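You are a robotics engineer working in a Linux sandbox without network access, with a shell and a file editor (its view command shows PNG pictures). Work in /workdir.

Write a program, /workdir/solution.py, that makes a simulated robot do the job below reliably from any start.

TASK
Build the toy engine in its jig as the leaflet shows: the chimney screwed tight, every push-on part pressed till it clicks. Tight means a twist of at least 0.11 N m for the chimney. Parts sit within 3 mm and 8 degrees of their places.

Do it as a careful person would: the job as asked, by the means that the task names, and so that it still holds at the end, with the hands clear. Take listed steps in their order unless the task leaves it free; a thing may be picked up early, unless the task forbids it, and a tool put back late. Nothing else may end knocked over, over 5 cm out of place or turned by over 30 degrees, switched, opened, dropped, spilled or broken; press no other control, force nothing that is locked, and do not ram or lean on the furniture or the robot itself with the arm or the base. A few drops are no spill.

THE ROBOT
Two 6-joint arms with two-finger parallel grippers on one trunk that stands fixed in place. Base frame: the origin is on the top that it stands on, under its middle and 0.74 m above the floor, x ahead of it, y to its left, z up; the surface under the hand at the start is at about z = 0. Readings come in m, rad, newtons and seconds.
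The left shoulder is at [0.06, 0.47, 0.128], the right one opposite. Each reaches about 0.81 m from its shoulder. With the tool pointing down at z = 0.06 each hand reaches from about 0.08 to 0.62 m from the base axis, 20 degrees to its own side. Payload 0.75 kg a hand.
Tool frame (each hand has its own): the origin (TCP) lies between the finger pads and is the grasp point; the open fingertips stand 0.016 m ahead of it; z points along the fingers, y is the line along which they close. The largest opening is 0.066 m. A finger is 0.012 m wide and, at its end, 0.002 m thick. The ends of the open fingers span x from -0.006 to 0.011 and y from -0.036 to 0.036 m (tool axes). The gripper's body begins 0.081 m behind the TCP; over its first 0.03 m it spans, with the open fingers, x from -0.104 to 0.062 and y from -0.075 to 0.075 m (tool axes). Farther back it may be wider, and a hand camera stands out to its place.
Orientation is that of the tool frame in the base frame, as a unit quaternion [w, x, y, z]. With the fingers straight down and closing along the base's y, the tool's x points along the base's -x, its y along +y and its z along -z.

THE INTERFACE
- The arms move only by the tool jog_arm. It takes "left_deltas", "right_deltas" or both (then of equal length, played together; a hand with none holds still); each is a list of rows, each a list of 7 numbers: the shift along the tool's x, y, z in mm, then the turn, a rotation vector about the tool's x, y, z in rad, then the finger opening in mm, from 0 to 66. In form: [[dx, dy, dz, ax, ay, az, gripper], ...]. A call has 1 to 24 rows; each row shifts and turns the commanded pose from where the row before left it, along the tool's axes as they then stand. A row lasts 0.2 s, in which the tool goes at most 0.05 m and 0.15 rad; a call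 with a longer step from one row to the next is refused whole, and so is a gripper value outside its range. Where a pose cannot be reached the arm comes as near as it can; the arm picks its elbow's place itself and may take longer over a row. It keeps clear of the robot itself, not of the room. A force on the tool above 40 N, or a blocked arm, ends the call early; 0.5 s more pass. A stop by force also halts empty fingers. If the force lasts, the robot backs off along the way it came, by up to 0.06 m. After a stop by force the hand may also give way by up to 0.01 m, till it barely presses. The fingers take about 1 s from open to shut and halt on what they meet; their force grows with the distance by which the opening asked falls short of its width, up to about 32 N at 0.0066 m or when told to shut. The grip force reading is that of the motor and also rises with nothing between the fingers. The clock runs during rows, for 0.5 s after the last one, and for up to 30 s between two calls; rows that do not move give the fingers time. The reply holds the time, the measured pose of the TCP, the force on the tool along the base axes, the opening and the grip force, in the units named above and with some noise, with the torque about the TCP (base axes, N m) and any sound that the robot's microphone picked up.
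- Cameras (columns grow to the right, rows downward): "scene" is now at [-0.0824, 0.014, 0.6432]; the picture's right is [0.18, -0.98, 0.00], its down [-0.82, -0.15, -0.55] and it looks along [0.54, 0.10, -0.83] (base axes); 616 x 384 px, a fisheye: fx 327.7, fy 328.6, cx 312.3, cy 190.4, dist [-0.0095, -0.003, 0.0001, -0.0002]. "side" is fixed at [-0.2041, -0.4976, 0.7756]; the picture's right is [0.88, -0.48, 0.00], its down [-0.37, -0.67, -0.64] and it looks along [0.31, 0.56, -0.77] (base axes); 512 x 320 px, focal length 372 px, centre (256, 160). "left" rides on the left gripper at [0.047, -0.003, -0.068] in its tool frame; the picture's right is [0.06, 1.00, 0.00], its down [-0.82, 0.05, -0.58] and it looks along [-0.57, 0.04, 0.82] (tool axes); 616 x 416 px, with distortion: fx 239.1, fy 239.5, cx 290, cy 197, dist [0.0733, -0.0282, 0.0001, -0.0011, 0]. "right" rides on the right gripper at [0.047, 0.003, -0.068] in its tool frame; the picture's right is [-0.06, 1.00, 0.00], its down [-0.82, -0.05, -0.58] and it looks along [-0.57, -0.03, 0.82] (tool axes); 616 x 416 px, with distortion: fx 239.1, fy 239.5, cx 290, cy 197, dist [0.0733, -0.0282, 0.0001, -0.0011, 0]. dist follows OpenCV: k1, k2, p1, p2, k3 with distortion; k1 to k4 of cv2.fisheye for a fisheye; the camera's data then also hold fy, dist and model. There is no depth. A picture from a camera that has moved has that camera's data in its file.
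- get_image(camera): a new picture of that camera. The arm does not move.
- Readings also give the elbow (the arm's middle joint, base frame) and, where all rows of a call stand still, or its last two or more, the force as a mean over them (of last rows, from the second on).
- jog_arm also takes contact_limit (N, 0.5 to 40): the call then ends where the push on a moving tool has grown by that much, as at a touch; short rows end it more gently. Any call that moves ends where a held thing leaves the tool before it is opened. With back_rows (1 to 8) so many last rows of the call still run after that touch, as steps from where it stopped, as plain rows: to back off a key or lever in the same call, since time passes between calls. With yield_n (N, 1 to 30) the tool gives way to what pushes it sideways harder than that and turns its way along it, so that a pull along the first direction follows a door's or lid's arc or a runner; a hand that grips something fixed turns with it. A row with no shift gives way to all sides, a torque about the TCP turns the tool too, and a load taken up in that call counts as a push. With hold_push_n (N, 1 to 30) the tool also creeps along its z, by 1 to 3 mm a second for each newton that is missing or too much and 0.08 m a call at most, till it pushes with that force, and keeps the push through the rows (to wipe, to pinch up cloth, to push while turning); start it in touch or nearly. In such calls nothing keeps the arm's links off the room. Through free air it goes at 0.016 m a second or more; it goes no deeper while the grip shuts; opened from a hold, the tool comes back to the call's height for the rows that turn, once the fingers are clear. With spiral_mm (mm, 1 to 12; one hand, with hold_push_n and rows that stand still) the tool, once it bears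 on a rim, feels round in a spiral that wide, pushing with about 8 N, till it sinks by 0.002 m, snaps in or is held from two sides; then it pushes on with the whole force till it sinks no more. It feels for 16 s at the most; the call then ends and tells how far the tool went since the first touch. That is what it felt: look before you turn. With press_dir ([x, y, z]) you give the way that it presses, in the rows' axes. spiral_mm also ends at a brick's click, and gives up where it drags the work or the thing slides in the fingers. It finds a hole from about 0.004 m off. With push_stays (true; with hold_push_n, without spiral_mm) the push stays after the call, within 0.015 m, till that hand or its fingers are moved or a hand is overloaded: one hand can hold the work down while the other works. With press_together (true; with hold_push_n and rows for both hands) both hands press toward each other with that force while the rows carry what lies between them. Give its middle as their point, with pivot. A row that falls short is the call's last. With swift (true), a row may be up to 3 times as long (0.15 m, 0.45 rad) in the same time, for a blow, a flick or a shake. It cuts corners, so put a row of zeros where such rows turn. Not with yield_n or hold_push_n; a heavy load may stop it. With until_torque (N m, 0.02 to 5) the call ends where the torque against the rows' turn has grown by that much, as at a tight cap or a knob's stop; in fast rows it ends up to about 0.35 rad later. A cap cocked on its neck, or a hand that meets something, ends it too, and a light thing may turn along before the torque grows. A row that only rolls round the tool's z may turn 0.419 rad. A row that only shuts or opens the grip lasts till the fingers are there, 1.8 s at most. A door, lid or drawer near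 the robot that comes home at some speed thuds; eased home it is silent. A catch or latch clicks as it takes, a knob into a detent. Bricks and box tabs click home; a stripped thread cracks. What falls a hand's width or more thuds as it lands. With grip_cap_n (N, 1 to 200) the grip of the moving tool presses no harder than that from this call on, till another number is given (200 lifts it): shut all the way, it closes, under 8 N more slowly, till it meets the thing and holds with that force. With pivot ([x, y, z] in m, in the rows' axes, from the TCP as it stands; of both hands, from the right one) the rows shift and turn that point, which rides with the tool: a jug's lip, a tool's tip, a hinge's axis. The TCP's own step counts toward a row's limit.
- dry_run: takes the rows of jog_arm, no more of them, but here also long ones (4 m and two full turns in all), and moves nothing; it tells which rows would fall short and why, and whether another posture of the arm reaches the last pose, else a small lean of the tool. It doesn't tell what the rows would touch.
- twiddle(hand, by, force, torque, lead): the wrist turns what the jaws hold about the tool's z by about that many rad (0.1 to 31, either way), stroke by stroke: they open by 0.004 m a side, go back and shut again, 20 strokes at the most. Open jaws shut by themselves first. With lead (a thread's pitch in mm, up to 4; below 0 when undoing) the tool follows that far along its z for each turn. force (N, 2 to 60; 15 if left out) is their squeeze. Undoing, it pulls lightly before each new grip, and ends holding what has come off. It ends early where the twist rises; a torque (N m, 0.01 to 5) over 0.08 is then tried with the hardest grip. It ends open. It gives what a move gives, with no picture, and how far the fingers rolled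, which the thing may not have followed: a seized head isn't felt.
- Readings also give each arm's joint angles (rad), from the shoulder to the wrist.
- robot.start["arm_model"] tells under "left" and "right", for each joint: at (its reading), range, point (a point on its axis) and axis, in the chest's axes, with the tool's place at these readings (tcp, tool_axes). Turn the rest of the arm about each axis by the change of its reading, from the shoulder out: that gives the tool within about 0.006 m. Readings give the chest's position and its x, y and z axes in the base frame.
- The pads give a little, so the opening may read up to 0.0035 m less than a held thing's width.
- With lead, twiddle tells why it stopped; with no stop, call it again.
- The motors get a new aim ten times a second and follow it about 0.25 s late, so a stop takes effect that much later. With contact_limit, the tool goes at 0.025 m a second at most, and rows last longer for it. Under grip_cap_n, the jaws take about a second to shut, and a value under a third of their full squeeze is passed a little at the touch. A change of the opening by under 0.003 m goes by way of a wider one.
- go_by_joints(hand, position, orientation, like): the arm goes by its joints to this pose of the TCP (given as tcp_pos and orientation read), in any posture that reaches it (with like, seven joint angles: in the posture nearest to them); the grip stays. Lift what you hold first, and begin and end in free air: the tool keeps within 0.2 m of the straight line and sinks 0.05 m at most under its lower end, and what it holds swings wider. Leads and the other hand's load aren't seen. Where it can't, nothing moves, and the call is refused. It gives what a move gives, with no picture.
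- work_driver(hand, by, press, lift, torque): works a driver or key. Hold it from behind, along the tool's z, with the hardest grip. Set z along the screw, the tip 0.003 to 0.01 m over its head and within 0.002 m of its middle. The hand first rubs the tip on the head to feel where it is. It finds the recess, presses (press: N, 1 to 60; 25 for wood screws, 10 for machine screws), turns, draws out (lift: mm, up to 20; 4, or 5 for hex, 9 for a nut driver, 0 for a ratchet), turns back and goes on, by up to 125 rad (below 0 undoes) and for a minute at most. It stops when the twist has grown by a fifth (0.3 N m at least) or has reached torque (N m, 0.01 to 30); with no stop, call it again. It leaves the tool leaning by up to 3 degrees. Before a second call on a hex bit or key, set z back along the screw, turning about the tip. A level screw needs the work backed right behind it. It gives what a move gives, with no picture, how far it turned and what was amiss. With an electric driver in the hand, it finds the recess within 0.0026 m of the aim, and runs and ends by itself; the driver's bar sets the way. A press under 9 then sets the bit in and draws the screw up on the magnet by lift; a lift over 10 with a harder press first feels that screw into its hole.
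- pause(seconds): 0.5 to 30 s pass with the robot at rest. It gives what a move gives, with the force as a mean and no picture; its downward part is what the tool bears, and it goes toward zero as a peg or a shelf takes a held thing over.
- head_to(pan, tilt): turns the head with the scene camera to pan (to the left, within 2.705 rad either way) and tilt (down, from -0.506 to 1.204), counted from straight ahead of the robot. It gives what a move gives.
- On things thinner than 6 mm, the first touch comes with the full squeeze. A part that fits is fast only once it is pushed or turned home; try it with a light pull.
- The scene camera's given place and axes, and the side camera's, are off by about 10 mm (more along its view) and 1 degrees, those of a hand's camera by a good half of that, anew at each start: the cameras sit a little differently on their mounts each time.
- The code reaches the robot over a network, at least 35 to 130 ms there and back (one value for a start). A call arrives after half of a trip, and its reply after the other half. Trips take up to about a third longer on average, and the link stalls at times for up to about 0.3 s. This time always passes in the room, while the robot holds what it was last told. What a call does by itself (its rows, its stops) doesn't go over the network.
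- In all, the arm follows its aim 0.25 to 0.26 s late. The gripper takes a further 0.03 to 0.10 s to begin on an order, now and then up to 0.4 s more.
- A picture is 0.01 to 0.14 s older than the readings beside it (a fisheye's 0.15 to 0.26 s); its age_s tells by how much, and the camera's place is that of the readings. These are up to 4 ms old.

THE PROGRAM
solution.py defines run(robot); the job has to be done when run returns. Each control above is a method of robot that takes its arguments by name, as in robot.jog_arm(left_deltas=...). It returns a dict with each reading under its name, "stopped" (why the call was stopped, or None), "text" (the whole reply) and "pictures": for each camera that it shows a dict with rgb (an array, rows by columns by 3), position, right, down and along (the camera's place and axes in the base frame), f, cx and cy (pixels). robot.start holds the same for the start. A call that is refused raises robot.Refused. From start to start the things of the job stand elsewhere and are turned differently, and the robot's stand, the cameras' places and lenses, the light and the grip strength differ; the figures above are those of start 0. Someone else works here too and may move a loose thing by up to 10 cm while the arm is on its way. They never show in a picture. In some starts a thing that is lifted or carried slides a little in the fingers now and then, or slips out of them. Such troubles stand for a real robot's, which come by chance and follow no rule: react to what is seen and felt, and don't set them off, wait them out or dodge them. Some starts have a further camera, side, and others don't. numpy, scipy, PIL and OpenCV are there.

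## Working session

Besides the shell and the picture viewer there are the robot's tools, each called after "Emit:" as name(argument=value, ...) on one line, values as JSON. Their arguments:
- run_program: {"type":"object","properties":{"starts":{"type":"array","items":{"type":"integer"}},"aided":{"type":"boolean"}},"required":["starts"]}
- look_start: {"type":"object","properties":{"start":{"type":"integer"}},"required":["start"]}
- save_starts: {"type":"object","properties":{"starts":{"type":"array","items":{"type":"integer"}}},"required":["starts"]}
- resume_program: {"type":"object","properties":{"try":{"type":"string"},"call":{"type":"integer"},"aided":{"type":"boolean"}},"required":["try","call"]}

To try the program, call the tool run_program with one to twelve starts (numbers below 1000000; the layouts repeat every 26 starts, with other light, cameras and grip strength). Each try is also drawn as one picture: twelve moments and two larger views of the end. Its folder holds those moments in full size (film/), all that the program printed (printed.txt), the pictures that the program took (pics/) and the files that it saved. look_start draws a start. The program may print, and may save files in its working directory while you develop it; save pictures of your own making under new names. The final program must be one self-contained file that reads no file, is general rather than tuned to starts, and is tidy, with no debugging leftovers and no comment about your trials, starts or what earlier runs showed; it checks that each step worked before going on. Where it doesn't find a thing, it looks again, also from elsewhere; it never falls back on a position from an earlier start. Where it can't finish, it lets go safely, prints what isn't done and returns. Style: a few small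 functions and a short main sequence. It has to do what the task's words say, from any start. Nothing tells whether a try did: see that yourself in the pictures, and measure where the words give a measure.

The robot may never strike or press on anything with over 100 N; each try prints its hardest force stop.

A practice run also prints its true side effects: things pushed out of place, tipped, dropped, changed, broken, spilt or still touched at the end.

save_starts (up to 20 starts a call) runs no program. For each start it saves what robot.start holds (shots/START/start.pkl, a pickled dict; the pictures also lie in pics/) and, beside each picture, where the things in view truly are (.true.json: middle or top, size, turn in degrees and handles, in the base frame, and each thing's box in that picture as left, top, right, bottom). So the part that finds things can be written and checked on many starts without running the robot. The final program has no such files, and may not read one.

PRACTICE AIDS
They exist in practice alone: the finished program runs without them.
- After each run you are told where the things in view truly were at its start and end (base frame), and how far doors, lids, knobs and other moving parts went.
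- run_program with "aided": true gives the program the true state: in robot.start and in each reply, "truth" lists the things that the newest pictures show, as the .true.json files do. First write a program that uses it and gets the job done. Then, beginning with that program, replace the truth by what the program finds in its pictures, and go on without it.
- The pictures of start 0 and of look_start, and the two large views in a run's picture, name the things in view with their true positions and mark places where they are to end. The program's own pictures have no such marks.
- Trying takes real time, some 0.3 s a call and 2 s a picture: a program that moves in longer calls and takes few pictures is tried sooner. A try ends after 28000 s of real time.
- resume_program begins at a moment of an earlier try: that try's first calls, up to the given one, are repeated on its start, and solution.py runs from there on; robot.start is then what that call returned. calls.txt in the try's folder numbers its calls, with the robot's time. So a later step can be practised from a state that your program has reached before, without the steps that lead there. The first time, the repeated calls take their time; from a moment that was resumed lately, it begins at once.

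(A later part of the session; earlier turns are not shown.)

Emit:
run_program(starts=[328,354,380,203])

```text
start 328: the program ran to its end; ended at 1308 s after 834 calls; force stops 0; side effects: none; picture: runs/057_start328/film.png
truly, at the start (base frame, m): engine chassis middle [0.189, -0.23, 0.012], turned 90.0 degrees; geared wheelset middle [0.11, -0.21, 0.026], turned 90.0 degrees; plain wheelset middle [0.11, -0.262, 0.026], turned 90.0 degrees; plain wheelset middle [0.11, -0.158, 0.026], turned 90.0 degrees; engine motor middle [-0.067, -0.086, 0.008], turned 87.0 degrees; ballast weight middle [0.052, -0.198, 0.011], turned 82.0 degrees; green boiler middle [0.158, 0.205, 0.025], turned 75.0 degrees; green cell middle [0.019, -0.328, 0.007], turned 106.0 degrees; red footplate middle [0.243, 0.156, 0.035], turned 86.0 degrees; chimney middle [0.081, 0.243, 0.015], turned 100.0 degrees; yellow dome middle [0.031, 0.176, 0.009], turned 66.0 degrees; headlamp middle [-0.104, 0.266, 0.009], turned 97.0 degrees; blue cab middle [0.23, 0.367, 0.022], turned 77.0 degrees; cab roof middle [-0.063, 0.159, 0.007], turned 65.0 degrees; coal bunker middle [-0.092, 0.324, 0.012], turned 74.0 degrees
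truly, at the end (base frame, m): engine chassis middle [0.084, 0.024, 0.034], turned 90.0 degrees; geared wheelset middle [0.086, -0.01, 0.03], turned 90.0 degrees; plain wheelset middle [0.084, 0.034, 0.03], turned 90.0 degrees; plain wheelset middle [0.085, 0.079, 0.03], turned 90.0 degrees; engine motor middle [0.084, -0.026, 0.038], turned 90.0 degrees; ballast weight middle [0.085, 0.096, 0.035], turned 0.0 degrees; green boiler middle [0.085, 0.058, 0.079], turned 90.0 degrees; green cell middle [0.084, 0.034, 0.04], turned 90.0 degrees; red footplate middle [0.084, 0.03, 0.072], turned 90.0 degrees; chimney middle [0.085, 0.086, 0.11], turned 82.0 degrees; yellow dome middle [0.085, 0.051, 0.105], turned 69.0 degrees; headlamp middle [0.085, 0.109, 0.063], turned 90.0 degrees; blue cab middle [0.084, -0.009, 0.076], turned 90.0 degrees; cab roof middle [0.084, -0.009, 0.099], turned 90.0 degrees; coal bunker middle [0.084, -0.042, 0.066], turned 90.0 degrees; label feeder middle [0.054, 0.77, 0.038], turned 90.0 degrees
The engine is built.

start 354: the program ran to its end; ended at 1322 s after 843 calls; force stops 0; side effects: none; picture: runs/057_start354/film.png
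truly, at the start (base frame, m): engine chassis middle [0.189, -0.23, 0.012], turned 90.0 degrees; geared wheelset middle [0.11, -0.21, 0.026], turned 90.0 degrees; plain wheelset middle [0.11, -0.262, 0.026], turned 90.0 degrees; plain wheelset middle [0.11, -0.158, 0.026], turned 90.0 degrees; engine motor middle [-0.067, -0.086, 0.008], turned 87.0 degrees; ballast weight middle [0.052, -0.198, 0.011], turned 82.0 degrees; green boiler middle [0.158, 0.205, 0.025], turned 75.0 degrees; green cell middle [0.019, -0.328, 0.007], turned 106.0 degrees; red footplate middle [0.243, 0.156, 0.035], turned 86.0 degrees; chimney middle [0.081, 0.243, 0.015], turned 100.0 degrees; yellow dome middle [0.031, 0.176, 0.009], turned 66.0 degrees; headlamp middle [-0.104, 0.266, 0.009], turned 97.0 degrees; blue cab middle [0.23, 0.367, 0.022], turned 77.0 degrees; cab roof middle [-0.063, 0.159, 0.007], turned 65.0 degrees; coal bunker middle [-0.092, 0.324, 0.012], turned 74.0 degrees
truly, at the end (base frame, m): engine chassis middle [0.085, 0.024, 0.034], turned 90.0 degrees; geared wheelset middle [0.086, -0.01, 0.03], turned 89.0 degrees; plain wheelset middle [0.086, 0.034, 0.03], turned 90.0 degrees; plain wheelset middle [0.085, 0.079, 0.03], turned 90.0 degrees; green boiler middle [0.086, 0.057, 0.079], turned 90.0 degrees; green cell middle [0.085, 0.034, 0.04], turned 90.0 degrees; red footplate middle [0.085, 0.031, 0.072], turned 90.0 degrees; chimney middle [0.085, 0.087, 0.11], turned 81.0 degrees; yellow dome middle [0.086, 0.05, 0.105], turned 66.0 degrees; blue cab middle [0.085, -0.008, 0.076], turned 90.0 degrees; cab roof middle [0.085, -0.008, 0.099], turned 90.0 degrees; coal bunker middle [0.085, -0.042, 0.066], turned 90.0 degrees; label feeder middle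 [0.054, 0.77, 0.038], turned 90.0 degrees
The engine is built.

start 380: the program ran to its end; ended at 1334 s after 875 calls; force stops 0; side effects: none; picture: runs/057_start380/film.png
truly, at the start (base frame, m): engine chassis middle [0.189, -0.23, 0.012], turned 90.0 degrees; geared wheelset middle [0.11, -0.21, 0.026], turned 90.0 degrees; plain wheelset middle [0.11, -0.262, 0.026], turned 90.0 degrees; plain wheelset middle [0.11, -0.158, 0.026], turned 90.0 degrees; engine motor middle [-0.067, -0.086, 0.008], turned 87.0 degrees; ballast weight middle [0.052, -0.198, 0.011], turned 82.0 degrees; green boiler middle [0.158, 0.205, 0.025], turned 75.0 degrees; green cell middle [0.019, -0.328, 0.007], turned 106.0 degrees; red footplate middle [0.243, 0.156, 0.035], turned 86.0 degrees; chimney middle [0.081, 0.243, 0.015], turned 100.0 degrees; yellow dome middle [0.031, 0.176, 0.009], turned 66.0 degrees; headlamp middle [-0.104, 0.266, 0.009], turned 97.0 degrees; blue cab middle [0.23, 0.367, 0.022], turned 77.0 degrees; cab roof middle [-0.063, 0.159, 0.007], turned 65.0 degrees; coal bunker middle [-0.092, 0.324, 0.012], turned 74.0 degrees
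truly, at the end (base frame, m): engine chassis middle [0.084, 0.024, 0.034], turned 90.0 degrees; geared wheelset middle [0.085, -0.01, 0.03], turned 90.0 degrees; plain wheelset middle [0.084, 0.035, 0.03], turned 90.0 degrees; plain wheelset middle [0.084, 0.078, 0.03], turned 90.0 degrees; engine motor middle [0.085, -0.026, 0.038], turned 90.0 degrees; ballast weight middle [0.085, 0.097, 0.035], turned 1.0 degrees; green boiler middle [0.084, 0.058, 0.079], turned 90.0 degrees; green cell middle [0.084, 0.034, 0.041], turned 90.0 degrees; red footplate middle [0.084, 0.03, 0.072], turned 90.0 degrees; chimney middle [0.084, 0.086, 0.11], turned 84.0 degrees; yellow dome middle [0.084, 0.051, 0.105], turned 65.0 degrees; headlamp middle [0.084, 0.109, 0.063], turned 90.0 degrees; blue cab middle [0.084, -0.009, 0.076], turned 90.0 degrees; cab roof middle [0.084, -0.009, 0.099], turned 90.0 degrees; coal bunker middle [0.084, -0.042, 0.066], turned 90.0 degrees; label feeder middle [0.054, 0.77, 0.038], turned 90.0 degrees
The engine is built.

start 203: the program ran to its end; ended at 1215 s after 808 calls; force stops 0; side effects: none; picture: runs/057_start203/film.png
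truly, at the start (base frame, m): engine chassis middle [0.023, 0.228, 0.012], turned -76.0 degrees; geared wheelset middle [0.14, 0.26, 0.026], turned -90.0 degrees; plain wheelset middle [0.14, 0.312, 0.026], turned -90.0 degrees; plain wheelset middle [0.14, 0.208, 0.026], turned -90.0 degrees; engine motor middle [0.201, 0.18, 0.008], turned -84.0 degrees; ballast weight middle [0.209, 0.246, 0.011], turned -76.0 degrees; green boiler middle [0.138, -0.163, 0.025], turned -83.0 degrees; green cell middle [0.263, 0.374, 0.007], turned -49.0 degrees; red footplate middle [0.039, -0.198, 0.035], turned -104.0 degrees; chimney middle [0.252, -0.155, 0.015], turned -84.0 degrees; yellow dome middle [0.199, -0.18, 0.009], turned -53.0 degrees; headlamp middle [0.226, -0.27, 0.009], turned -79.0 degrees; blue cab middle [0.268, -0.324, 0.022], turned -65.0 degrees; cab roof middle [0.317, -0.167, 0.007], turned -90.0 degrees; coal bunker middle [0.312, -0.249, 0.012], turned -92.0 degrees; engine leaflet middle [0.444, 0.099, 0.133], turned -73.0 degrees
truly, at the end (base frame, m): engine chassis middle [0.165, 0.027, 0.034], turned -90.0 degrees; geared wheelset middle [0.164, 0.06, 0.03], turned -90.0 degrees; plain wheelset middle [0.164, 0.016, 0.03], turned -90.0 degrees; plain wheelset middle [0.166, -0.028, 0.03], turned -89.0 degrees; engine motor middle [0.164, 0.077, 0.038], turned -90.0 degrees; ballast weight middle [0.165, -0.046, 0.035], turned -90.0 degrees; green boiler middle [0.165, -0.007, 0.079], turned -90.0 degrees; green cell middle [0.165, 0.017, 0.041], turned -90.0 degrees; red footplate middle [0.165, 0.02, 0.072], turned -90.0 degrees; chimney middle [0.165, -0.036, 0.11], turned -100.0 degrees; yellow dome middle [0.165, 0.0, 0.105], turned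 -56.0 degrees; headlamp middle [0.165, -0.059, 0.063], turned -90.0 degrees; blue cab middle [0.165, 0.059, 0.076], turned -90.0 degrees; cab roof middle [0.165, 0.059, 0.099], turned -90.0 degrees; coal bunker middle [0.165, 0.093, 0.066], turned -90.0 degrees; small parts carton middle [0.545, 0.48, 0.065], turned -84.0 degrees
weight: it has been moved
dome: it has slid in the fingers
The engine is built.
```

View /workdir/runs/057_start354/film.png

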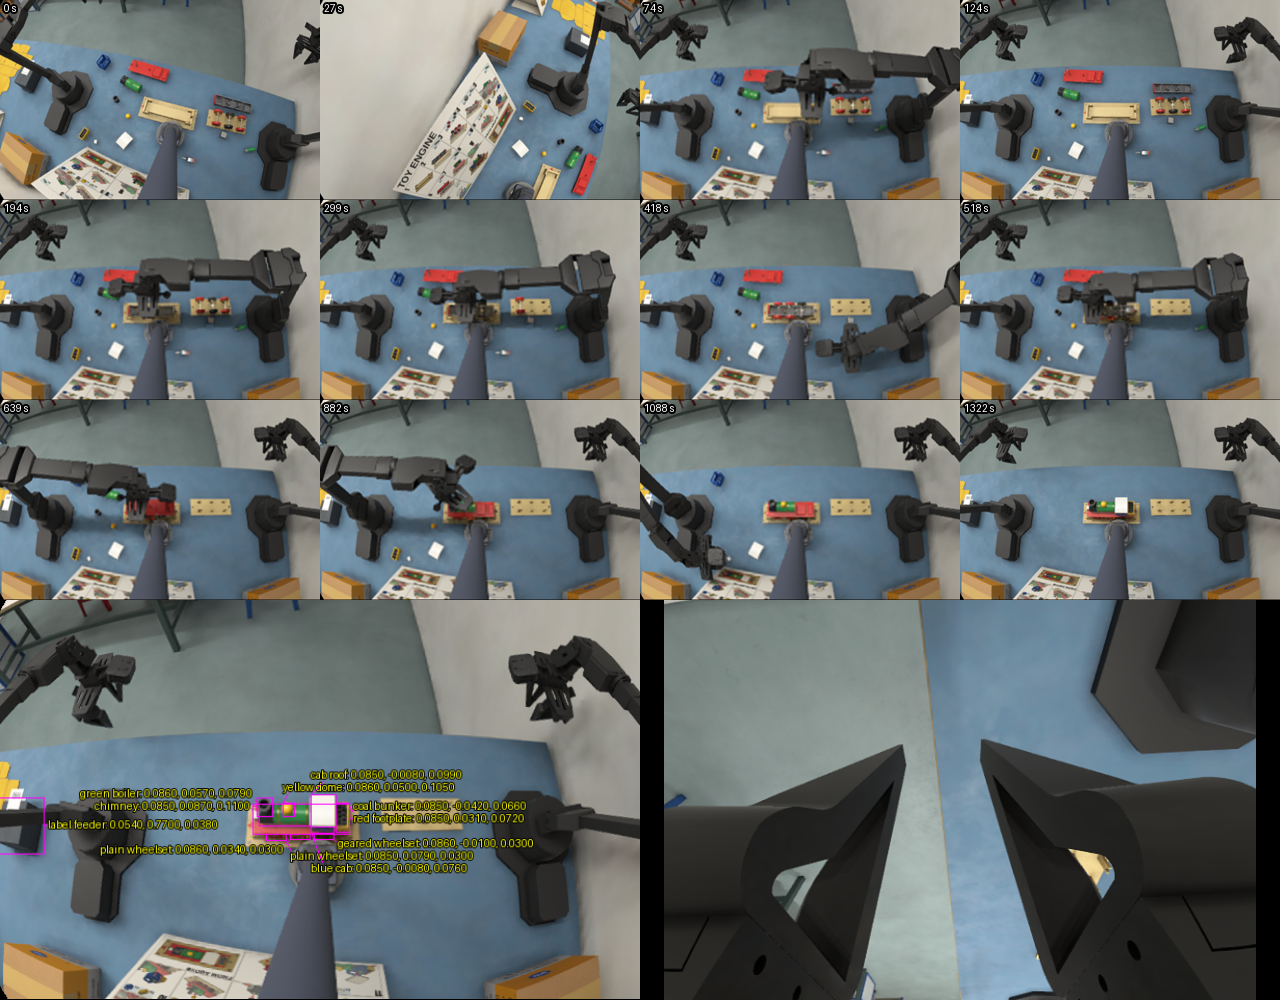

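```bash
cd /workdir; cp -r src dev/src_old9; for s in 328 354 380; do grep -E "TROUBLE|>>|ease" runs/057_start$s/log.txt | grep -v "heard: snap" | cut -c1-170; echo; done; sed -n '/before footplate/,/before boiler/p;/before headlamp/,$p' runs/057_start354/log.txt | cut -c1-130
```

```text
[398] ease 2 [-1. 0.64 4.17] [ 6.37 5.25 28.82 -7.8 -16.16 3.62] [1.37 8.46 4.81 1.5 1.4 1.31] [ 1.51 0.74 0.98 0.02 1.63 -0.09]
[633]  >> jog_arm ['stopped in row 20 (left hand : the torque grew by the amount asked; the commanded pose is now the measured one']

[630]  >> jog_arm ['stopped in row 20 (left hand : the torque grew by the amount asked; the commanded pose is now the measured one']
[782] ease 4 [-0.42 0.89 -4.81] [-1.62 6.79 -3.96 -3.9 0.36 17.72] [2.03 6.9 5.99 1.19 1.25 2.04] [ 1.52 0.42 1.45 0.05 1.12 -0.06]

[660]  >> jog_arm ['stopped in row 17 (left hand : the torque grew by the amount asked; the commanded pose is now the measured one']
[810] ease 3 [-1.26 0.03 6.02] [-5.05 10.66 1.51 2.1 -2.15 9.72] [0.95 7.48 8.72 1. 3.03 1.43] [ 1.52 0.36 1.36 0.05 1.25 -0.04]
[852] ease 3 [-0.08 -0.64 4.36] [-3.55 6.74 6.94 -0.55 -6.69 8.51] [1.72 8.36 5.93 1.17 1.25 1.45] [ 1.54 0.37 1.36 0. 1.25 -0.01]

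[424] CHECKPOINT before footplate real 631 cpu 65 sim 608
[427] grasp 24.93 True 58 [ 34.7 0. 27. 0. -0. 180. ] [ [288., 445., 142.] ,  [265., 319., 119.] ,  [241., 192., 97.] ,  [241., 19
[429] explain 0.63 [( 0.68 ,  [ 2., -0., 0., 0., 0., -0.]  , ( 0.32 ,  [43., -0., 0., 0., 0., -0.]  , ( 0.22 ,  [-35., 0., 0., 0.,
[429] see footplate 0.8 663 [-0.11 -0. -0.22 -0.02 0. 0. ]
[432] see footplate 0.8 675 [-0.36 0.05 -0.01 -0.08 -0.01 0.07]
[436] gripped 57.0 [-0.05 1.03 -0.84]
[438] held [ 0.78 ] [-0.12 -0.86 0.4 -0.15 0.17 0.36]
[439] way [ [241., 194., 120.] ,  [183., 129., 120.] ,  [125., 65., 120.] ,  [125., 65., 93.] ]
[442] held [ 0.76 ] [-0.02 -0.02 -0.02 -0.01 -0.05 0.01]
[442] engine 0.68 239 [0.17 0.18 0.39] [ 0.02 0.01 0.29 -0.03 -0.01 -0.01]
[448] held [ 0.77 ] [ 0.01 0. -0.07 -0.04 -0.07 -0.02]
[448] engine 0.59 58 [0.18 0.42 0.65] [-0.18 -0.13 0. -0.02 0.03 -0. ]
[454] held [ 0.77 ] [-0. 0.01 -0.05 0.02 -0.04 -0.01]
[454] engine 0.48 55 [0.14 0.44 0.6 ] [-0.08 -0.15 -0. -0.03 0.01 -0.02]
[454] hold 1.28
[456] entry [-0.01 0.1 6.93 -0.03 0.05 -0.01]
[457] down 4.5 [-0.31 0.2 4.84 -0.03 0.05 -0.01]
[458] down 2 [ 0.16 -0.04 3.67 -0.03 -0.11 0.07]
[459] push 4 [ 0.97 0.37 1.76 0.05 -0.35 -0.02] [0.19, 0.93, 0.72]
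[460]  >> jog_arm ['heard: snap']
[460] push 8 [ 1. 0.07 -0.56 -0.03 -0.43 0.06] [0.47, 0.46, 6.87]
[466] CHECKPOINT before boiler real 682 cpu 70 sim 668
[677] CHECKPOINT before headlamp real 1210 cpu 83 sim 1081
[678] grasp 24.7 True 14 [ 5.35 0. 20.16 31.26 0. 177.27] [ [ 84., 49., 171.] ,  [-13., 170., 145.] ,  [-111., 292., 120.] ,  [-11
[680] explain 0.43 [( 0.47 ,  [-2., 2., 0., 0., 0., 1.]  , ( 0.19 ,  [ -5., 0., 0., -0., -0., -157.]  , ( 0.07 ,  [ -4., -1., 0., 
[680] see headlamp 0.82 155 [ 0. 0.02 -0.32 0.02 0.01 0.17]
[687] see headlamp 0.78 144 [-0.33 -0.66 -0.18 0.01 0.01 -0.07]
[694] gripped 13.3 [-0.52 -0.73 -0.3 ]
[696] held [ 0.61 ] [-0.57 -0.49 0.52 0. -0.6 -0.01]
[697] way [ [-112., 271., 120.] ,  [ 66., 193., 120.] ,  [124., 115., 120.] ,  [124., 115., 111.] ]
[700] held [ 0.67 ] [-0.26 0.15 -0.05 -0. 0.09 -0. ]
[700] engine 0.7 246 [0.24 0.19 0.51] [-0.27 -0.51 0.31 -0.03 0.04 0.04]
[702] held [ 0.76 ] [-0.03 0.06 -0.05 -0. 0.03 0.01]
[702] engine 0.65 227 [0.19 0.3 0.4 ] [-0.04 -0.19 0.57 -0.01 0.03 0.02]
[707] held [ 0.77 ] [-0.03 0.01 -0.03 0.01 0.02 0.01]
[707] engine 0.62 220 [0.2 0.29 0.43] [-0.04 0.02 -0.17 -0.01 -0.02 -0.02]
[707] hold 1.71
[708] entry [-0.01 -0.16 6.64 0.08 -0.01 -0.11]
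[709] down 4.5 [ 0.03 -0.47 3.54 -0.23 0.15 0.29]
[710] down 2 [-0.84 -0.43 1.94 -0.25 0.3 0.12]
[711]  >> jog_arm ['heard: snap']
[711] push 4 [ 0.25 -0.22 -0.25 -0.33 0.08 0.23] [-0.12, -4.02, 3.46]
[717] CHECKPOINT before bunker real 1276 cpu 86 sim 1135
[718] grasp 24.72 True 46 [ -3.1 0. 22.07 -9.42 -0. 179.75] [ [ 83., 114., 127.] ,  [ -8., 213., 124.] ,  [-99., 312., 120.] ,  [-
[720] explain 0.47 [( 0.5 ,  [-2., 2., 0., 0., 0., 0.]  , ( 0.12 ,  [ -2., -15., 0., 0., 0., -0.]  , ( 0.1 ,  [ -2., 20., 0., -0.,
[720] see bunker 0.85 228 [-0.09 -0.02 -0.58 -0.01 0.02 -0.02]
[724] see bunker 0.87 288 [-0.36 -0.18 -0.57 0.02 0.02 -0.16]
[727] gripped 45.0 [0.05 0.19 0.34]
[729] held [ 0.88 ] [-0.19 -0.6 0.64 -0.01 0.24 -0.06]
[730] way [ [-99., 318., 190.] ,  [ 74., 136., 190.] ,  [126., -45., 190.] ,  [126., -45., 105.] ]
[733] held [ 0.86 ] [-0.02 0.01 0.07 0.02 -0.08 -0.01]
[733] engine 0.69 194 [0.2 0.19 0.47] [-0.16 -0.85 -0.62 0.04 0.04 -0.01]
[736] held [ 0.89 ] [ 0. 0.01 0.01 0.03 -0.01 0.01]
[736] engine 0.6 207 [0.18 0.21 0.41] [ 0.04 -0.29 0.37 -0.05 -0.03 0.04]
[743] held [ 0.87 ] [-0.01 -0. -0.01 0.02 0.04 -0.02]
[743] engine 0.54 151 [0.19 0.21 0.39] [-0.15 -0.07 0.13 -0.02 0.02 0.02]
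[743] hold 4.04
[744] entry [ 0.24 -0.2 7.28 -0.13 -0.01 0.21]
[745] down 4.5 [-0.23 1.1 4.53 0.36 0.16 0.14]
[746] down 2 [ 0.13 0.53 3.37 0.2 -0.01 0.13]
[747]  >> jog_arm ['heard: snap']
[747] push 4 [ 0.28 0.63 1.21 0.2 -0.17 0.13] [-0.43, 8.5, 3.4]
[753] CHECKPOINT before cab real 1338 cpu 90 sim 1188
[754] grasp 24.74 True 50 [ -1.47 -0.7 36.54 -9.41 3.92 -179.58] [ [ 85., -46., 131.] ,  [189., 57., 126.] ,  [227., 370., 120.] ,
[756] explain 0.37 [( 0.4 ,  [4., 2., 0., 0., 0., 1.]  , ( 0.12 ,  [46., 5., 0., 0., 0., 91.]  , ( 0.07 ,  [ 4., 21., 0., 0., 0., 
[756] see cab 0.67 655 [-0.47 -0.01 -1.23 -0.07 -0.24 -0.01]
[762] see cab 0.7 700 [ 0.01 0.3 0.16 -0.02 0.02 -0.03]
[764] gripped 49.0 [ 0.58 -0.91 0.53]
[766] held [ 0.76 ] [ 0.2 -0.64 0.27 -0.01 -0.15 -0.28]
[767] way [ [222., 367., 75.] ,  [193., 132., 112.] ,  [127., -11., 148.] ,  [127., -11., 148.] ]
[770] held [ 0.8 ] [ 0.22 0.05 0.11 0.06 -0.19 -0.05]
[770] engine 0.73 163 [0.36 0.2 0.63] [-0.45 -0.62 0.19 -0.01 -0. -0.08]
[772] held [ 0.81 ] [ 0.04 -0. -0.02 0.02 -0.07 0. ]
[772] engine 0.71 164 [0.29 0.19 0.51] [-0.25 -0.05 0.06 0.03 0.04 -0.09]
[778] held [ 0.81 ] [-0.15 0.03 -0.02 0.05 0.2 0.01]
[778] engine 0.68 154 [0.28 0.21 0.38] [-0.08 -0.38 -0.07 -0.03 -0.02 0.02]
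[778] hold 12.45
[782] ease 4 [-0.42 0.89 -4.81] [-1.62 6.79 -3.96 -3.9 0.36 17.72] [2.03 6.9 5.99 1.19 1.25 2.04] [ 1.52 0.42 1.45 0.05 1.12 -0.06
[783] entry [-0.16 0.22 6.3 -0.11 -0.21 0.11]
[784] down 4.5 [ 0.28 0.3 3.08 -0.02 -0.13 0.1 ]
[785] down 2 [0.31 0.13 1.93 0.23 0.12 0. ]
[786]  >> jog_arm ['heard: snap']
[786] push 4 [0.61 0.43 0.63 0.23 0.12 0. ] [0.03, -5.83, 5.21]
[792] CHECKPOINT before roof real 1398 cpu 95 sim 1245
[793] grasp 24.56 True 55 [ -1.47 0. 20.05 9.42 0. 179.75] [ [ 86., -10., 144.] ,  [ 86., 163., 117.] ,  [-64., 163., 90.] ,  [-64
[795] explain 0.76 [( 0.81 ,  [-2., 0., 0., 0., 0., -0.]  , ( 0.26 ,  [ -7., -7., 0., -0., -0., -91.]  , ( 0.26 ,  [ 1., 0., 0., 0
[795] see roof 0.95 175 [0.02 0. 0.03 0.01 0.03 0. ]
[799] see roof 0.95 175 [0.11 0.21 0.26 0.04 0.13 0.01]
[802] gripped 53.9 [ 0.41 -0.25 0.31]
[804] held [ 0.89 ] [-0.16 -0.65 0.32 -0.1 0. -0.28]
[805] way [ [-67., 154., 190.] ,  [126., 154., 190.] ,  [126., -10., 190.] ,  [126., -10., 142.] ]
[808] held [ 0.79 ] [-0. 0.04 -0.04 -0.05 0.18 -0.19]
[808] engine 0.73 217 [0.33 0.2 0.46] [ 0.07 -0.68 0.93 -0.01 -0.01 -0.07]
[811] held [ 0.79 ] [ 0.01 0. 0.01 -0.01 0.02 -0.09]
[811] engine 0.68 183 [0.29 0.21 0.47] [-0.34 -0.1 -0.06 0.01 0.04 -0.01]
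[816] held [ 0.77 ] [-0. -0. -0.01 0.02 0.02 -0.04]
[816] engine 0.65 176 [0.28 0.18 0.4 ] [-0.1 -0.16 -0.13 0.01 0.01 -0.02]
[816] hold 1.94
[818] entry [0.2 0.25 6.8 0.11 0.02 0.27]
[833] tip [-1.35 -1.25 3.78] [0.11, -8.82, 1.2]
[834] tip [-1.26 -0.85 2.58] [0.04, -11.07, 2.12]
[835] tip [-1.16 -0.65 2.69] [0.0, -3.33, -1.11]
[836] tip [-1.16 -0.55 2.79] [0.11, -4.75, -0.2]
[837] tip [-1.19 -0.05 2.29] [0.45, -10.92, 4.16]
[838]  >> jog_arm ['heard: snap']
[838] tip [-1.4 0.65 1.52] [0.3, -6.58, 1.77]
[843] END real 1469 cpu 100 sim 1322 mem 373
```

```bash
cd /workdir && sed -n '/before chassis/,/before geared/p' runs/056_start224/log.txt | cut -c1-170 | head -24;  for s in 056_start250 056_start276 056_start302 057_start328 057_start354 057_start380; do grep "see chassis" runs/$s/log.txt | head -4; done
```

```text
[88] CHECKPOINT before chassis real 152 cpu 32 sim 115
[89] grasp 0.26 True 40 [-3.7 -0.7 19.98 2.5 -0. -0. ] [ [ 292., -441., 145.] ,  [ 303., -334., 117.] ,  [ 193., -226., 90.] ,  [ 193., -226., 90.] ]
[91] explain 0.27 [( 0.29 ,  [ 1., -1., 0., 0., 0., 0.]  , ( 0.1 ,  [43., -1., 0., 0., 0., 0.]  , ( 0.09 ,  [-43., -1., 0., 0., 0., 0.]  ]
[91] see chassis 0.75 700 [ 0.17 0. -0.64 0.03 0.03 -0. ]
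[95] see chassis 0.0 700 [ 0.01 0.21 -0. -0. -0. -0.01]
[95] TROUBLE chassis it has been moved [ 192.03 -226.5 46.6 127.5 -124.47 -3.02] 52.2
[106] explain 0.0 [( 0.22 ,  [ -1., -87., 1., -0., -0., 8.]  , ( 0.15 ,  [ -5., -87., 24., 180., 12., 0.]  , ( 0.11 ,  [-67., -96., 24., -12., 180., -0.]  ]
[109] lead 0.29 [ 276.41 -221.17 0. 0. 0. 99.01]
[115] explain 0.3 [( 0.33 ,  [-0., -0., 0., 0., 0., 0.]  , ( 0.2 ,  [ -2., -1., 23., -180., -0., -0.]  , ( 0.11 ,  [ 26., -1., 23., 0., -180., 0.]  ]
[115] FOUND chassis 0.33 [ 276.66 -221.48 0. 0. 0. 99.08]
[116] grasp 24.86 True 40 [-2.39 0. 20.02 0. 10. 0. ] [ [ 341., -276., 135.] ,  [ 308., -244., 112.] ,  [ 275., -212., 89.] ,  [ 275., -212., 89.] ]
[118] explain 0.18 [( 0.2 ,  [ 1., 0., 0., 0., 0., -0.]  , ( 0.07 ,  [44., 0., 0., 0., 0., -0.]  , ( 0.03 ,  [103., -0., 0., 0., 0., 180.]  ]
[118] see chassis 0.7 700 [-0.15 -0.01 -0.76 0. 0.02 -0. ]
[121] see chassis 0.66 700 [0. 0.21 0.4 0.01 0.01 0.07]
[124] gripped 39.2 [ 0.51 0.65 -0.84]
[126] held [ 0.6 ,  0.6 ] [-0.18 -0.21 -0.36 0.12 0.34 -0.08]
[127] way [ [ 277., -224., 95.] ,  [201., -97., 95.] ,  [124., 29., 95.] ,  [124., 29., 74.] ]
[130] held [ 0.6 ] [-0.07 0.06 0.09 0.08 0.06 -0.03]
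[130] engine 0.46 135 [1.22 0.51 1.09] [ 0.23 0.3 -0.23 -0.02 0. -0.04]
[135] held [ 0.63 ] [ 0.01 -0.02 0.01 0.03 0. 0.01]
[135] engine 0.72 181 [0.49 0.13 0.33] [-0.05 -0.28 0.12 -0.05 0.03 0.01]
[142] held [ 0.59 ,  0.59 ] [-0. 0. 0.02 -0. 0.03 -0. ]
[142] engine 0.67 219 [0.37 0.11 0.27] [ 0.05 0.12 0.21 0.04 -0. 0.04]
[142] hold 3.0
[93] see chassis 0.79 700 [ 0.17 -0.01 -0.58 0.04 0.01 0. ]
[96] see chassis 0.04 700 [ 0.89 -0.34 0.12 -0. -0.01 0.02]
[110] see chassis 0.75 700 [-0.03 -0.05 -0.85 0.1 0.08 0. ]
[113] see chassis 0.71 700 [ 0.08 0.19 0.15 0.08 -0.04 0.07]
[93] see chassis 0.77 700 [ 0.12 0.01 -0.45 -0. 0.01 -0. ]
[97] see chassis 0.73 700 [ 0.07 -0.2 0.08 -0.02 0.05 -0.01]
[93] see chassis 0.66 700 [ 0.19 0.05 -0.74 -0.01 0.02 0. ]
[96] see chassis 0.61 700 [ 0.36 0.1 0.13 0.05 0.06 -0.01]
[93] see chassis 0.6 700 [ 0.27 0.02 -0.87 -0. 0.01 0. ]
[96] see chassis 0.54 700 [ 0.04 -0.37 0.12 -0.02 -0. 0.08]
[93] see chassis 0.74 700 [ 0.11 0.01 -0.45 0.03 0.02 0. ]
[96] see chassis 0.7 700 [ 0.35 -0.31 0.01 0.02 0.01 0.08]
[94] see chassis 0.68 700 [-0.1 0. -0.4 0.02 0.05 -0. ]
[98] see chassis 0.69 700 [ 0.09 0.02 -0.34 -0.02 -0.03 0. ]
[102] see chassis 0.65 700 [0.05 0.03 0.14 0.03 0.06 0.1 ]
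```

Emit:
run_program(starts=[26000,26003,26015,26017,26018,26024])

```text
start 26000: the program ran to its end; ended at 616 s after 763 calls; force stops 0; side effects: none; picture: runs/058_start26000/film.png
truly, at the start (base frame, m): engine chassis middle [0.041, 0.218, 0.012], turned -92.0 degrees; geared wheelset middle [0.14, 0.26, 0.026], turned -90.0 degrees; plain wheelset middle [0.14, 0.312, 0.026], turned -90.0 degrees; plain wheelset middle [0.14, 0.208, 0.026], turned -90.0 degrees; engine motor middle [0.243, 0.106, 0.008], turned -106.0 degrees; ballast weight middle [0.251, 0.272, 0.011], turned -56.0 degrees; green boiler middle [0.116, -0.173, 0.025], turned -94.0 degrees; green cell middle [0.153, 0.377, 0.007], turned -119.0 degrees; red footplate middle [0.033, -0.177, 0.035], turned -93.0 degrees; chimney middle [0.247, -0.082, 0.015], turned -101.0 degrees; yellow dome middle [0.275, -0.217, 0.009], turned -60.0 degrees; headlamp middle [0.171, -0.298, 0.009], turned -109.0 degrees; blue cab middle [0.084, -0.314, 0.022], turned -106.0 degrees; cab roof middle [0.297, -0.164, 0.007], turned -91.0 degrees; coal bunker middle [0.376, -0.173, 0.012], turned -68.0 degrees; engine leaflet middle [0.413, 0.096, 0.133], turned -89.0 degrees
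truly, at the end (base frame, m): engine chassis middle [0.165, 0.027, 0.034], turned -90.0 degrees; geared wheelset middle [0.164, 0.06, 0.03], turned -90.0 degrees; plain wheelset middle [0.164, 0.016, 0.03], turned -90.0 degrees; plain wheelset middle [0.164, -0.027, 0.03], turned -90.0 degrees; engine motor middle [0.164, 0.077, 0.038], turned -90.0 degrees; ballast weight middle [0.164, -0.045, 0.036], turned -90.0 degrees; green boiler middle [0.116, -0.173, 0.025], turned -94.0 degrees; green cell middle [0.153, 0.377, 0.007], turned -119.0 degrees; red footplate middle [0.033, -0.177, 0.035], turned -93.0 degrees; chimney middle [0.247, -0.082, 0.015], turned -101.0 degrees; yellow dome middle [0.275, -0.217, 0.009], turned -60.0 degrees; headlamp middle [0.171, -0.298, 0.009], turned -109.0 degrees; blue cab middle [0.084, -0.314, 0.022], turned -106.0 degrees; cab roof middle [0.297, -0.164, 0.007], turned -91.0 degrees; coal bunker middle [0.376, -0.173, 0.012], turned -68.0 degrees; small parts carton middle [0.545, 0.48, 0.065], turned -84.0 degrees
chassis: it has been moved
cell: the hand cannot get at it
cell: stopped in row 16 (left hand): the arm was blocked (arm near the robot's body); the commanded pose is now the measured one
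cell: the hand cannot get at it
cell: out of reach
cell: the hand cannot get at it
cell: the hand cannot get at it
cell: the hand cannot get at it
cell: out of reach
Stopped: the cell could not be put on. Not put on: cell, footplate, boiler, chimney, dome, headlamp, bunker, cab, roof

start 26003: the program ran to its end; ended at 1118 s after 765 calls; force stops 0; side effects: none; picture: runs/058_start26003/film.png
truly, at the start (base frame, m): engine chassis middle [0.018, 0.154, 0.012], turned -105.0 degrees; geared wheelset middle [0.14, 0.26, 0.026], turned -90.0 degrees; plain wheelset middle [0.14, 0.312, 0.026], turned -90.0 degrees; plain wheelset middle [0.14, 0.208, 0.026], turned -90.0 degrees; engine motor middle [0.347, 0.053, 0.008], turned -77.0 degrees; ballast weight middle [0.318, 0.227, 0.011], turned -75.0 degrees; green boiler middle [0.172, -0.162, 0.025], turned -101.0 degrees; green cell middle [0.302, 0.293, 0.007], turned -65.0 degrees; red footplate middle [0.042, -0.268, 0.035], turned -100.0 degrees; chimney middle [0.106, -0.136, 0.015], turned -122.0 degrees; yellow dome middle [0.329, -0.077, 0.009], turned -85.0 degrees; headlamp middle [0.235, -0.167, 0.009], turned -114.0 degrees; blue cab middle [0.197, -0.333, 0.022], turned -106.0 degrees; cab roof middle [0.298, -0.154, 0.007], turned -93.0 degrees; coal bunker middle [0.277, -0.262, 0.012], turned -79.0 degrees; engine leaflet middle [0.506, 0.029, 0.133], turned -86.0 degrees
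truly, at the end (base frame, m): engine chassis middle [0.165, 0.026, 0.034], turned -90.0 degrees; geared wheelset middle [0.164, 0.06, 0.03], turned -90.0 degrees; plain wheelset middle [0.164, 0.015, 0.03], turned -90.0 degrees; plain wheelset middle [0.164, -0.028, 0.03], turned -90.0 degrees; engine motor middle [0.164, 0.076, 0.038], turned -91.0 degrees; ballast weight middle [0.164, -0.046, 0.035], turned -90.0 degrees; green boiler middle [0.164, -0.008, 0.079], turned -90.0 degrees; green cell middle [0.165, 0.016, 0.04], turned -90.0 degrees; red footplate middle [0.165, 0.019, 0.072], turned -90.0 degrees; chimney middle [0.165, -0.037, 0.11], turned -138.0 degrees; yellow dome middle [0.164, -0.001, 0.105], turned -81.0 degrees; headlamp middle [0.165, -0.059, 0.063], turned -90.0 degrees; blue cab middle [0.165, 0.058, 0.076], turned -90.0 degrees; cab roof middle [0.165, 0.058, 0.099], turned -90.0 degrees; coal bunker middle [0.165, 0.092, 0.066], turned -90.0 degrees; small parts carton middle [0.545, 0.48, 0.065], turned -84.0 degrees
The engine is built.

start 26015: the program ran to its end; ended at 1157 s after 777 calls; force stops 0; side effects: none; picture: runs/058_start26015/film.png
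truly, at the start (base frame, m): engine chassis middle [0.049, 0.259, 0.012], turned -83.0 degrees; geared wheelset middle [0.14, 0.26, 0.026], turned -90.0 degrees; plain wheelset middle [0.14, 0.312, 0.026], turned -90.0 degrees; plain wheelset middle [0.14, 0.208, 0.026], turned -90.0 degrees; engine motor middle [0.282, 0.147, 0.008], turned -110.0 degrees; ballast weight middle [0.224, 0.271, 0.011], turned -91.0 degrees; green boiler middle [0.09, -0.177, 0.025], turned -83.0 degrees; green cell middle [0.279, 0.239, 0.007], turned -89.0 degrees; red footplate middle [0.01, -0.166, 0.035], turned -98.0 degrees; chimney middle [0.267, -0.027, 0.015], turned -128.0 degrees; yellow dome middle [0.168, -0.118, 0.009], turned -86.0 degrees; headlamp middle [0.258, -0.202, 0.009], turned -93.0 degrees; blue cab middle [0.177, -0.277, 0.022], turned -89.0 degrees; cab roof middle [0.317, -0.191, 0.007], turned -69.0 degrees; coal bunker middle [0.275, -0.287, 0.012], turned -90.0 degrees; engine leaflet middle [0.453, 0.096, 0.133], turned -101.0 degrees
truly, at the end (base frame, m): engine chassis middle [0.165, 0.026, 0.034], turned -90.0 degrees; geared wheelset middle [0.166, 0.059, 0.03], turned -90.0 degrees; plain wheelset middle [0.164, 0.016, 0.03], turned -90.0 degrees; plain wheelset middle [0.164, -0.029, 0.03], turned -90.0 degrees; engine motor middle [0.166, 0.076, 0.038], turned -90.0 degrees; ballast weight middle [0.165, -0.047, 0.035], turned -90.0 degrees; green boiler middle [0.165, -0.008, 0.079], turned -90.0 degrees; green cell middle [0.165, 0.016, 0.041], turned -90.0 degrees; red footplate middle [0.165, 0.019, 0.072], turned -90.0 degrees; chimney middle [0.165, -0.037, 0.11], turned -146.0 degrees; yellow dome middle [0.165, -0.001, 0.105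], turned -53.0 degrees; headlamp middle [0.165, -0.059, 0.063], turned -90.0 degrees; blue cab middle [0.165, 0.058, 0.076], turned -90.0 degrees; cab roof middle [0.165, 0.058, 0.099], turned -90.0 degrees; coal bunker middle [0.165, 0.092, 0.066], turned -90.0 degrees; small parts carton middle [0.545, 0.48, 0.065], turned -84.0 degrees
The engine is built.

start 26017: the program ran to its end; ended at 1170 s after 787 calls; force stops 0; side effects: none; picture: runs/058_start26017/film.png
truly, at the start (base frame, m): engine chassis middle [0.063, 0.188, 0.012], turned -85.0 degrees; geared wheelset middle [0.14, 0.26, 0.026], turned -90.0 degrees; plain wheelset middle [0.14, 0.312, 0.026], turned -90.0 degrees; plain wheelset middle [0.14, 0.208, 0.026], turned -90.0 degrees; engine motor middle [0.247, 0.081, 0.008], turned -112.0 degrees; ballast weight middle [0.262, 0.283, 0.011], turned -80.0 degrees; green boiler middle [0.121, -0.173, 0.025], turned -113.0 degrees; green cell middle [0.2, 0.334, 0.007], turned -75.0 degrees; red footplate middle [0.03, -0.149, 0.035], turned -96.0 degrees; chimney middle [0.262, -0.067, 0.015], turned -106.0 degrees; yellow dome middle [0.209, -0.14, 0.009], turned -86.0 degrees; headlamp middle [0.233, -0.226, 0.009], turned -108.0 degrees; blue cab middle [0.1, -0.295, 0.022], turned -74.0 degrees; cab roof middle [0.31, -0.18, 0.007], turned -67.0 degrees; coal bunker middle [0.193, -0.295, 0.012], turned -117.0 degrees; engine leaflet middle [0.427, 0.105, 0.133], turned -79.0 degrees
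truly, at the end (base frame, m): engine chassis middle [0.165, 0.026, 0.034], turned -90.0 degrees; geared wheelset middle [0.164, 0.06, 0.03], turned -90.0 degrees; plain wheelset middle [0.165, 0.015, 0.03], turned -90.0 degrees; plain wheelset middle [0.165, -0.028, 0.03], turned -90.0 degrees; engine motor middle [0.164, 0.075, 0.038], turned -90.0 degrees; ballast weight middle [0.165, -0.046, 0.035], turned -90.0 degrees; green boiler middle [0.165, -0.008, 0.079], turned -90.0 degrees; green cell middle [0.165, 0.017, 0.04], turned -90.0 degrees; red footplate middle [0.165, 0.02, 0.072], turned -90.0 degrees; chimney middle [0.165, -0.036, 0.11], turned -121.0 degrees; yellow dome middle [0.165, -0.001, 0.105], turned -81.0 degrees; headlamp middle [0.165, -0.059, 0.063], turned -90.0 degrees; blue cab middle [0.165, 0.059, 0.076], turned -90.0 degrees; cab roof middle [0.165, 0.059, 0.099], turned -90.0 degrees; coal bunker middle [0.165, 0.092, 0.066], turned -90.0 degrees; small parts carton middle [0.545, 0.48, 0.065], turned -84.0 degrees
weight: it has been moved
The engine is built.

start 26018: the program ran to its end; ended at 1225 s after 807 calls; force stops 0; side effects: none; picture: runs/058_start26018/film.png
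truly, at the start (base frame, m): engine chassis middle [0.031, 0.253, 0.012], turned -116.0 degrees; geared wheelset middle [0.14, 0.26, 0.026], turned -90.0 degrees; plain wheelset middle [0.14, 0.312, 0.026], turned -90.0 degrees; plain wheelset middle [0.14, 0.208, 0.026], turned -90.0 degrees; engine motor middle [0.237, 0.219, 0.008], turned -93.0 degrees; ballast weight middle [0.281, 0.248, 0.011], turned -100.0 degrees; green boiler middle [0.137, -0.16, 0.025], turned -80.0 degrees; green cell middle [0.183, 0.379, 0.007], turned -59.0 degrees; red footplate middle [0.035, -0.15, 0.035], turned -81.0 degrees; chimney middle [0.252, -0.054, 0.015], turned -94.0 degrees; yellow dome middle [0.226, -0.201, 0.009], turned -85.0 degrees; headlamp middle [0.256, -0.144, 0.009], turned -97.0 degrees; blue cab middle [0.1, -0.305, 0.022], turned -81.0 degrees; cab roof middle [0.316, -0.169, 0.007], turned -79.0 degrees; coal bunker middle [0.405, -0.19, 0.012], turned -126.0 degrees; engine leaflet middle [0.448, 0.113, 0.133], turned -103.0 degrees
truly, at the end (base frame, m): engine chassis middle [0.165, 0.026, 0.034], turned -90.0 degrees; geared wheelset middle [0.165, 0.06, 0.03], turned -90.0 degrees; plain wheelset middle [0.165, 0.016, 0.03], turned -90.0 degrees; plain wheelset middle [0.165, -0.028, 0.03], turned -90.0 degrees; engine motor middle [0.164, 0.076, 0.038], turned -90.0 degrees; ballast weight middle [0.164, -0.046, 0.035], turned -90.0 degrees; green boiler middle [0.164, -0.007, 0.079], turned -90.0 degrees; green cell middle [0.165, 0.017, 0.04], turned -90.0 degrees; red footplate middle [0.165, 0.02, 0.072], turned -90.0 degrees; chimney middle [0.165, -0.036, 0.11], turned -109.0 degrees; yellow dome middle [0.164, 0.0, 0.105], turned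 -86.0 degrees; headlamp middle [0.165, -0.059, 0.063], turned -90.0 degrees; blue cab middle [0.165, 0.059, 0.076], turned -90.0 degrees; cab roof middle [0.165, 0.059, 0.099], turned -90.0 degrees; coal bunker middle [0.165, 0.092, 0.066], turned -89.0 degrees; small parts carton middle [0.545, 0.48, 0.065], turned -84.0 degrees
footplate: stopped in row 6 (right hand): the held thing left the tool; the commanded pose is now the measured one
The engine is built.

start 26024: the program ran to its end; ended at 1226 s after 800 calls; force stops 0; side effects: none; picture: runs/058_start26024/film.png
truly, at the start (base frame, m): engine chassis middle [0.011, 0.179, 0.012], turned -94.0 degrees; geared wheelset middle [0.09, 0.21, 0.026], turned -90.0 degrees; plain wheelset middle [0.09, 0.262, 0.026], turned -90.0 degrees; plain wheelset middle [0.09, 0.158, 0.026], turned -90.0 degrees; engine motor middle [0.252, 0.009, 0.008], turned -93.0 degrees; ballast weight middle [0.273, 0.162, 0.011], turned -88.0 degrees; green boiler middle [0.017, -0.124, 0.025], turned -79.0 degrees; green cell middle [0.113, 0.334, 0.007], turned -72.0 degrees; red footplate middle [-0.003, -0.288, 0.035], turned -104.0 degrees; chimney middle [0.269, -0.156, 0.015], turned -93.0 degrees; yellow dome middle [0.131, -0.228, 0.009], turned -87.0 degrees; headlamp middle [0.151, -0.285, 0.009], turned -90.0 degrees; blue cab middle [0.206, -0.377, 0.022], turned -105.0 degrees; cab roof middle [0.265, -0.262, 0.007], turned -65.0 degrees; coal bunker middle [0.279, -0.336, 0.012], turned -127.0 degrees; engine leaflet middle [0.421, 0.035, 0.133], turned -89.0 degrees
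truly, at the end (base frame, m): engine chassis middle [0.115, -0.024, 0.034], turned -90.0 degrees; geared wheelset middle [0.113, 0.009, 0.03], turned -90.0 degrees; plain wheelset middle [0.113, -0.035, 0.03], turned -90.0 degrees; plain wheelset middle [0.114, -0.079, 0.03], turned -90.0 degrees; engine motor middle [0.114, 0.025, 0.038], turned -90.0 degrees; ballast weight middle [0.114, -0.097, 0.035], turned -90.0 degrees; green boiler middle [0.114, -0.058, 0.079], turned -90.0 degrees; green cell middle [0.115, -0.034, 0.04], turned -90.0 degrees; red footplate middle [0.115, -0.031, 0.072], turned -90.0 degrees; chimney middle [0.115, -0.087, 0.11], turned -117.0 degrees; yellow dome middle [0.114, -0.051, 0.105], turned -85.0 degrees; headlamp middle [0.115, -0.109, 0.063], turned -90.0 degrees; blue cab middle [0.115, 0.008, 0.076], turned -90.0 degrees; cab roof middle [0.115, 0.008, 0.099], turned -90.0 degrees; coal bunker middle [0.115, 0.042, 0.066], turned -90.0 degrees; small parts carton middle [0.495, 0.43, 0.065], turned -84.0 degrees
The engine is built.
```

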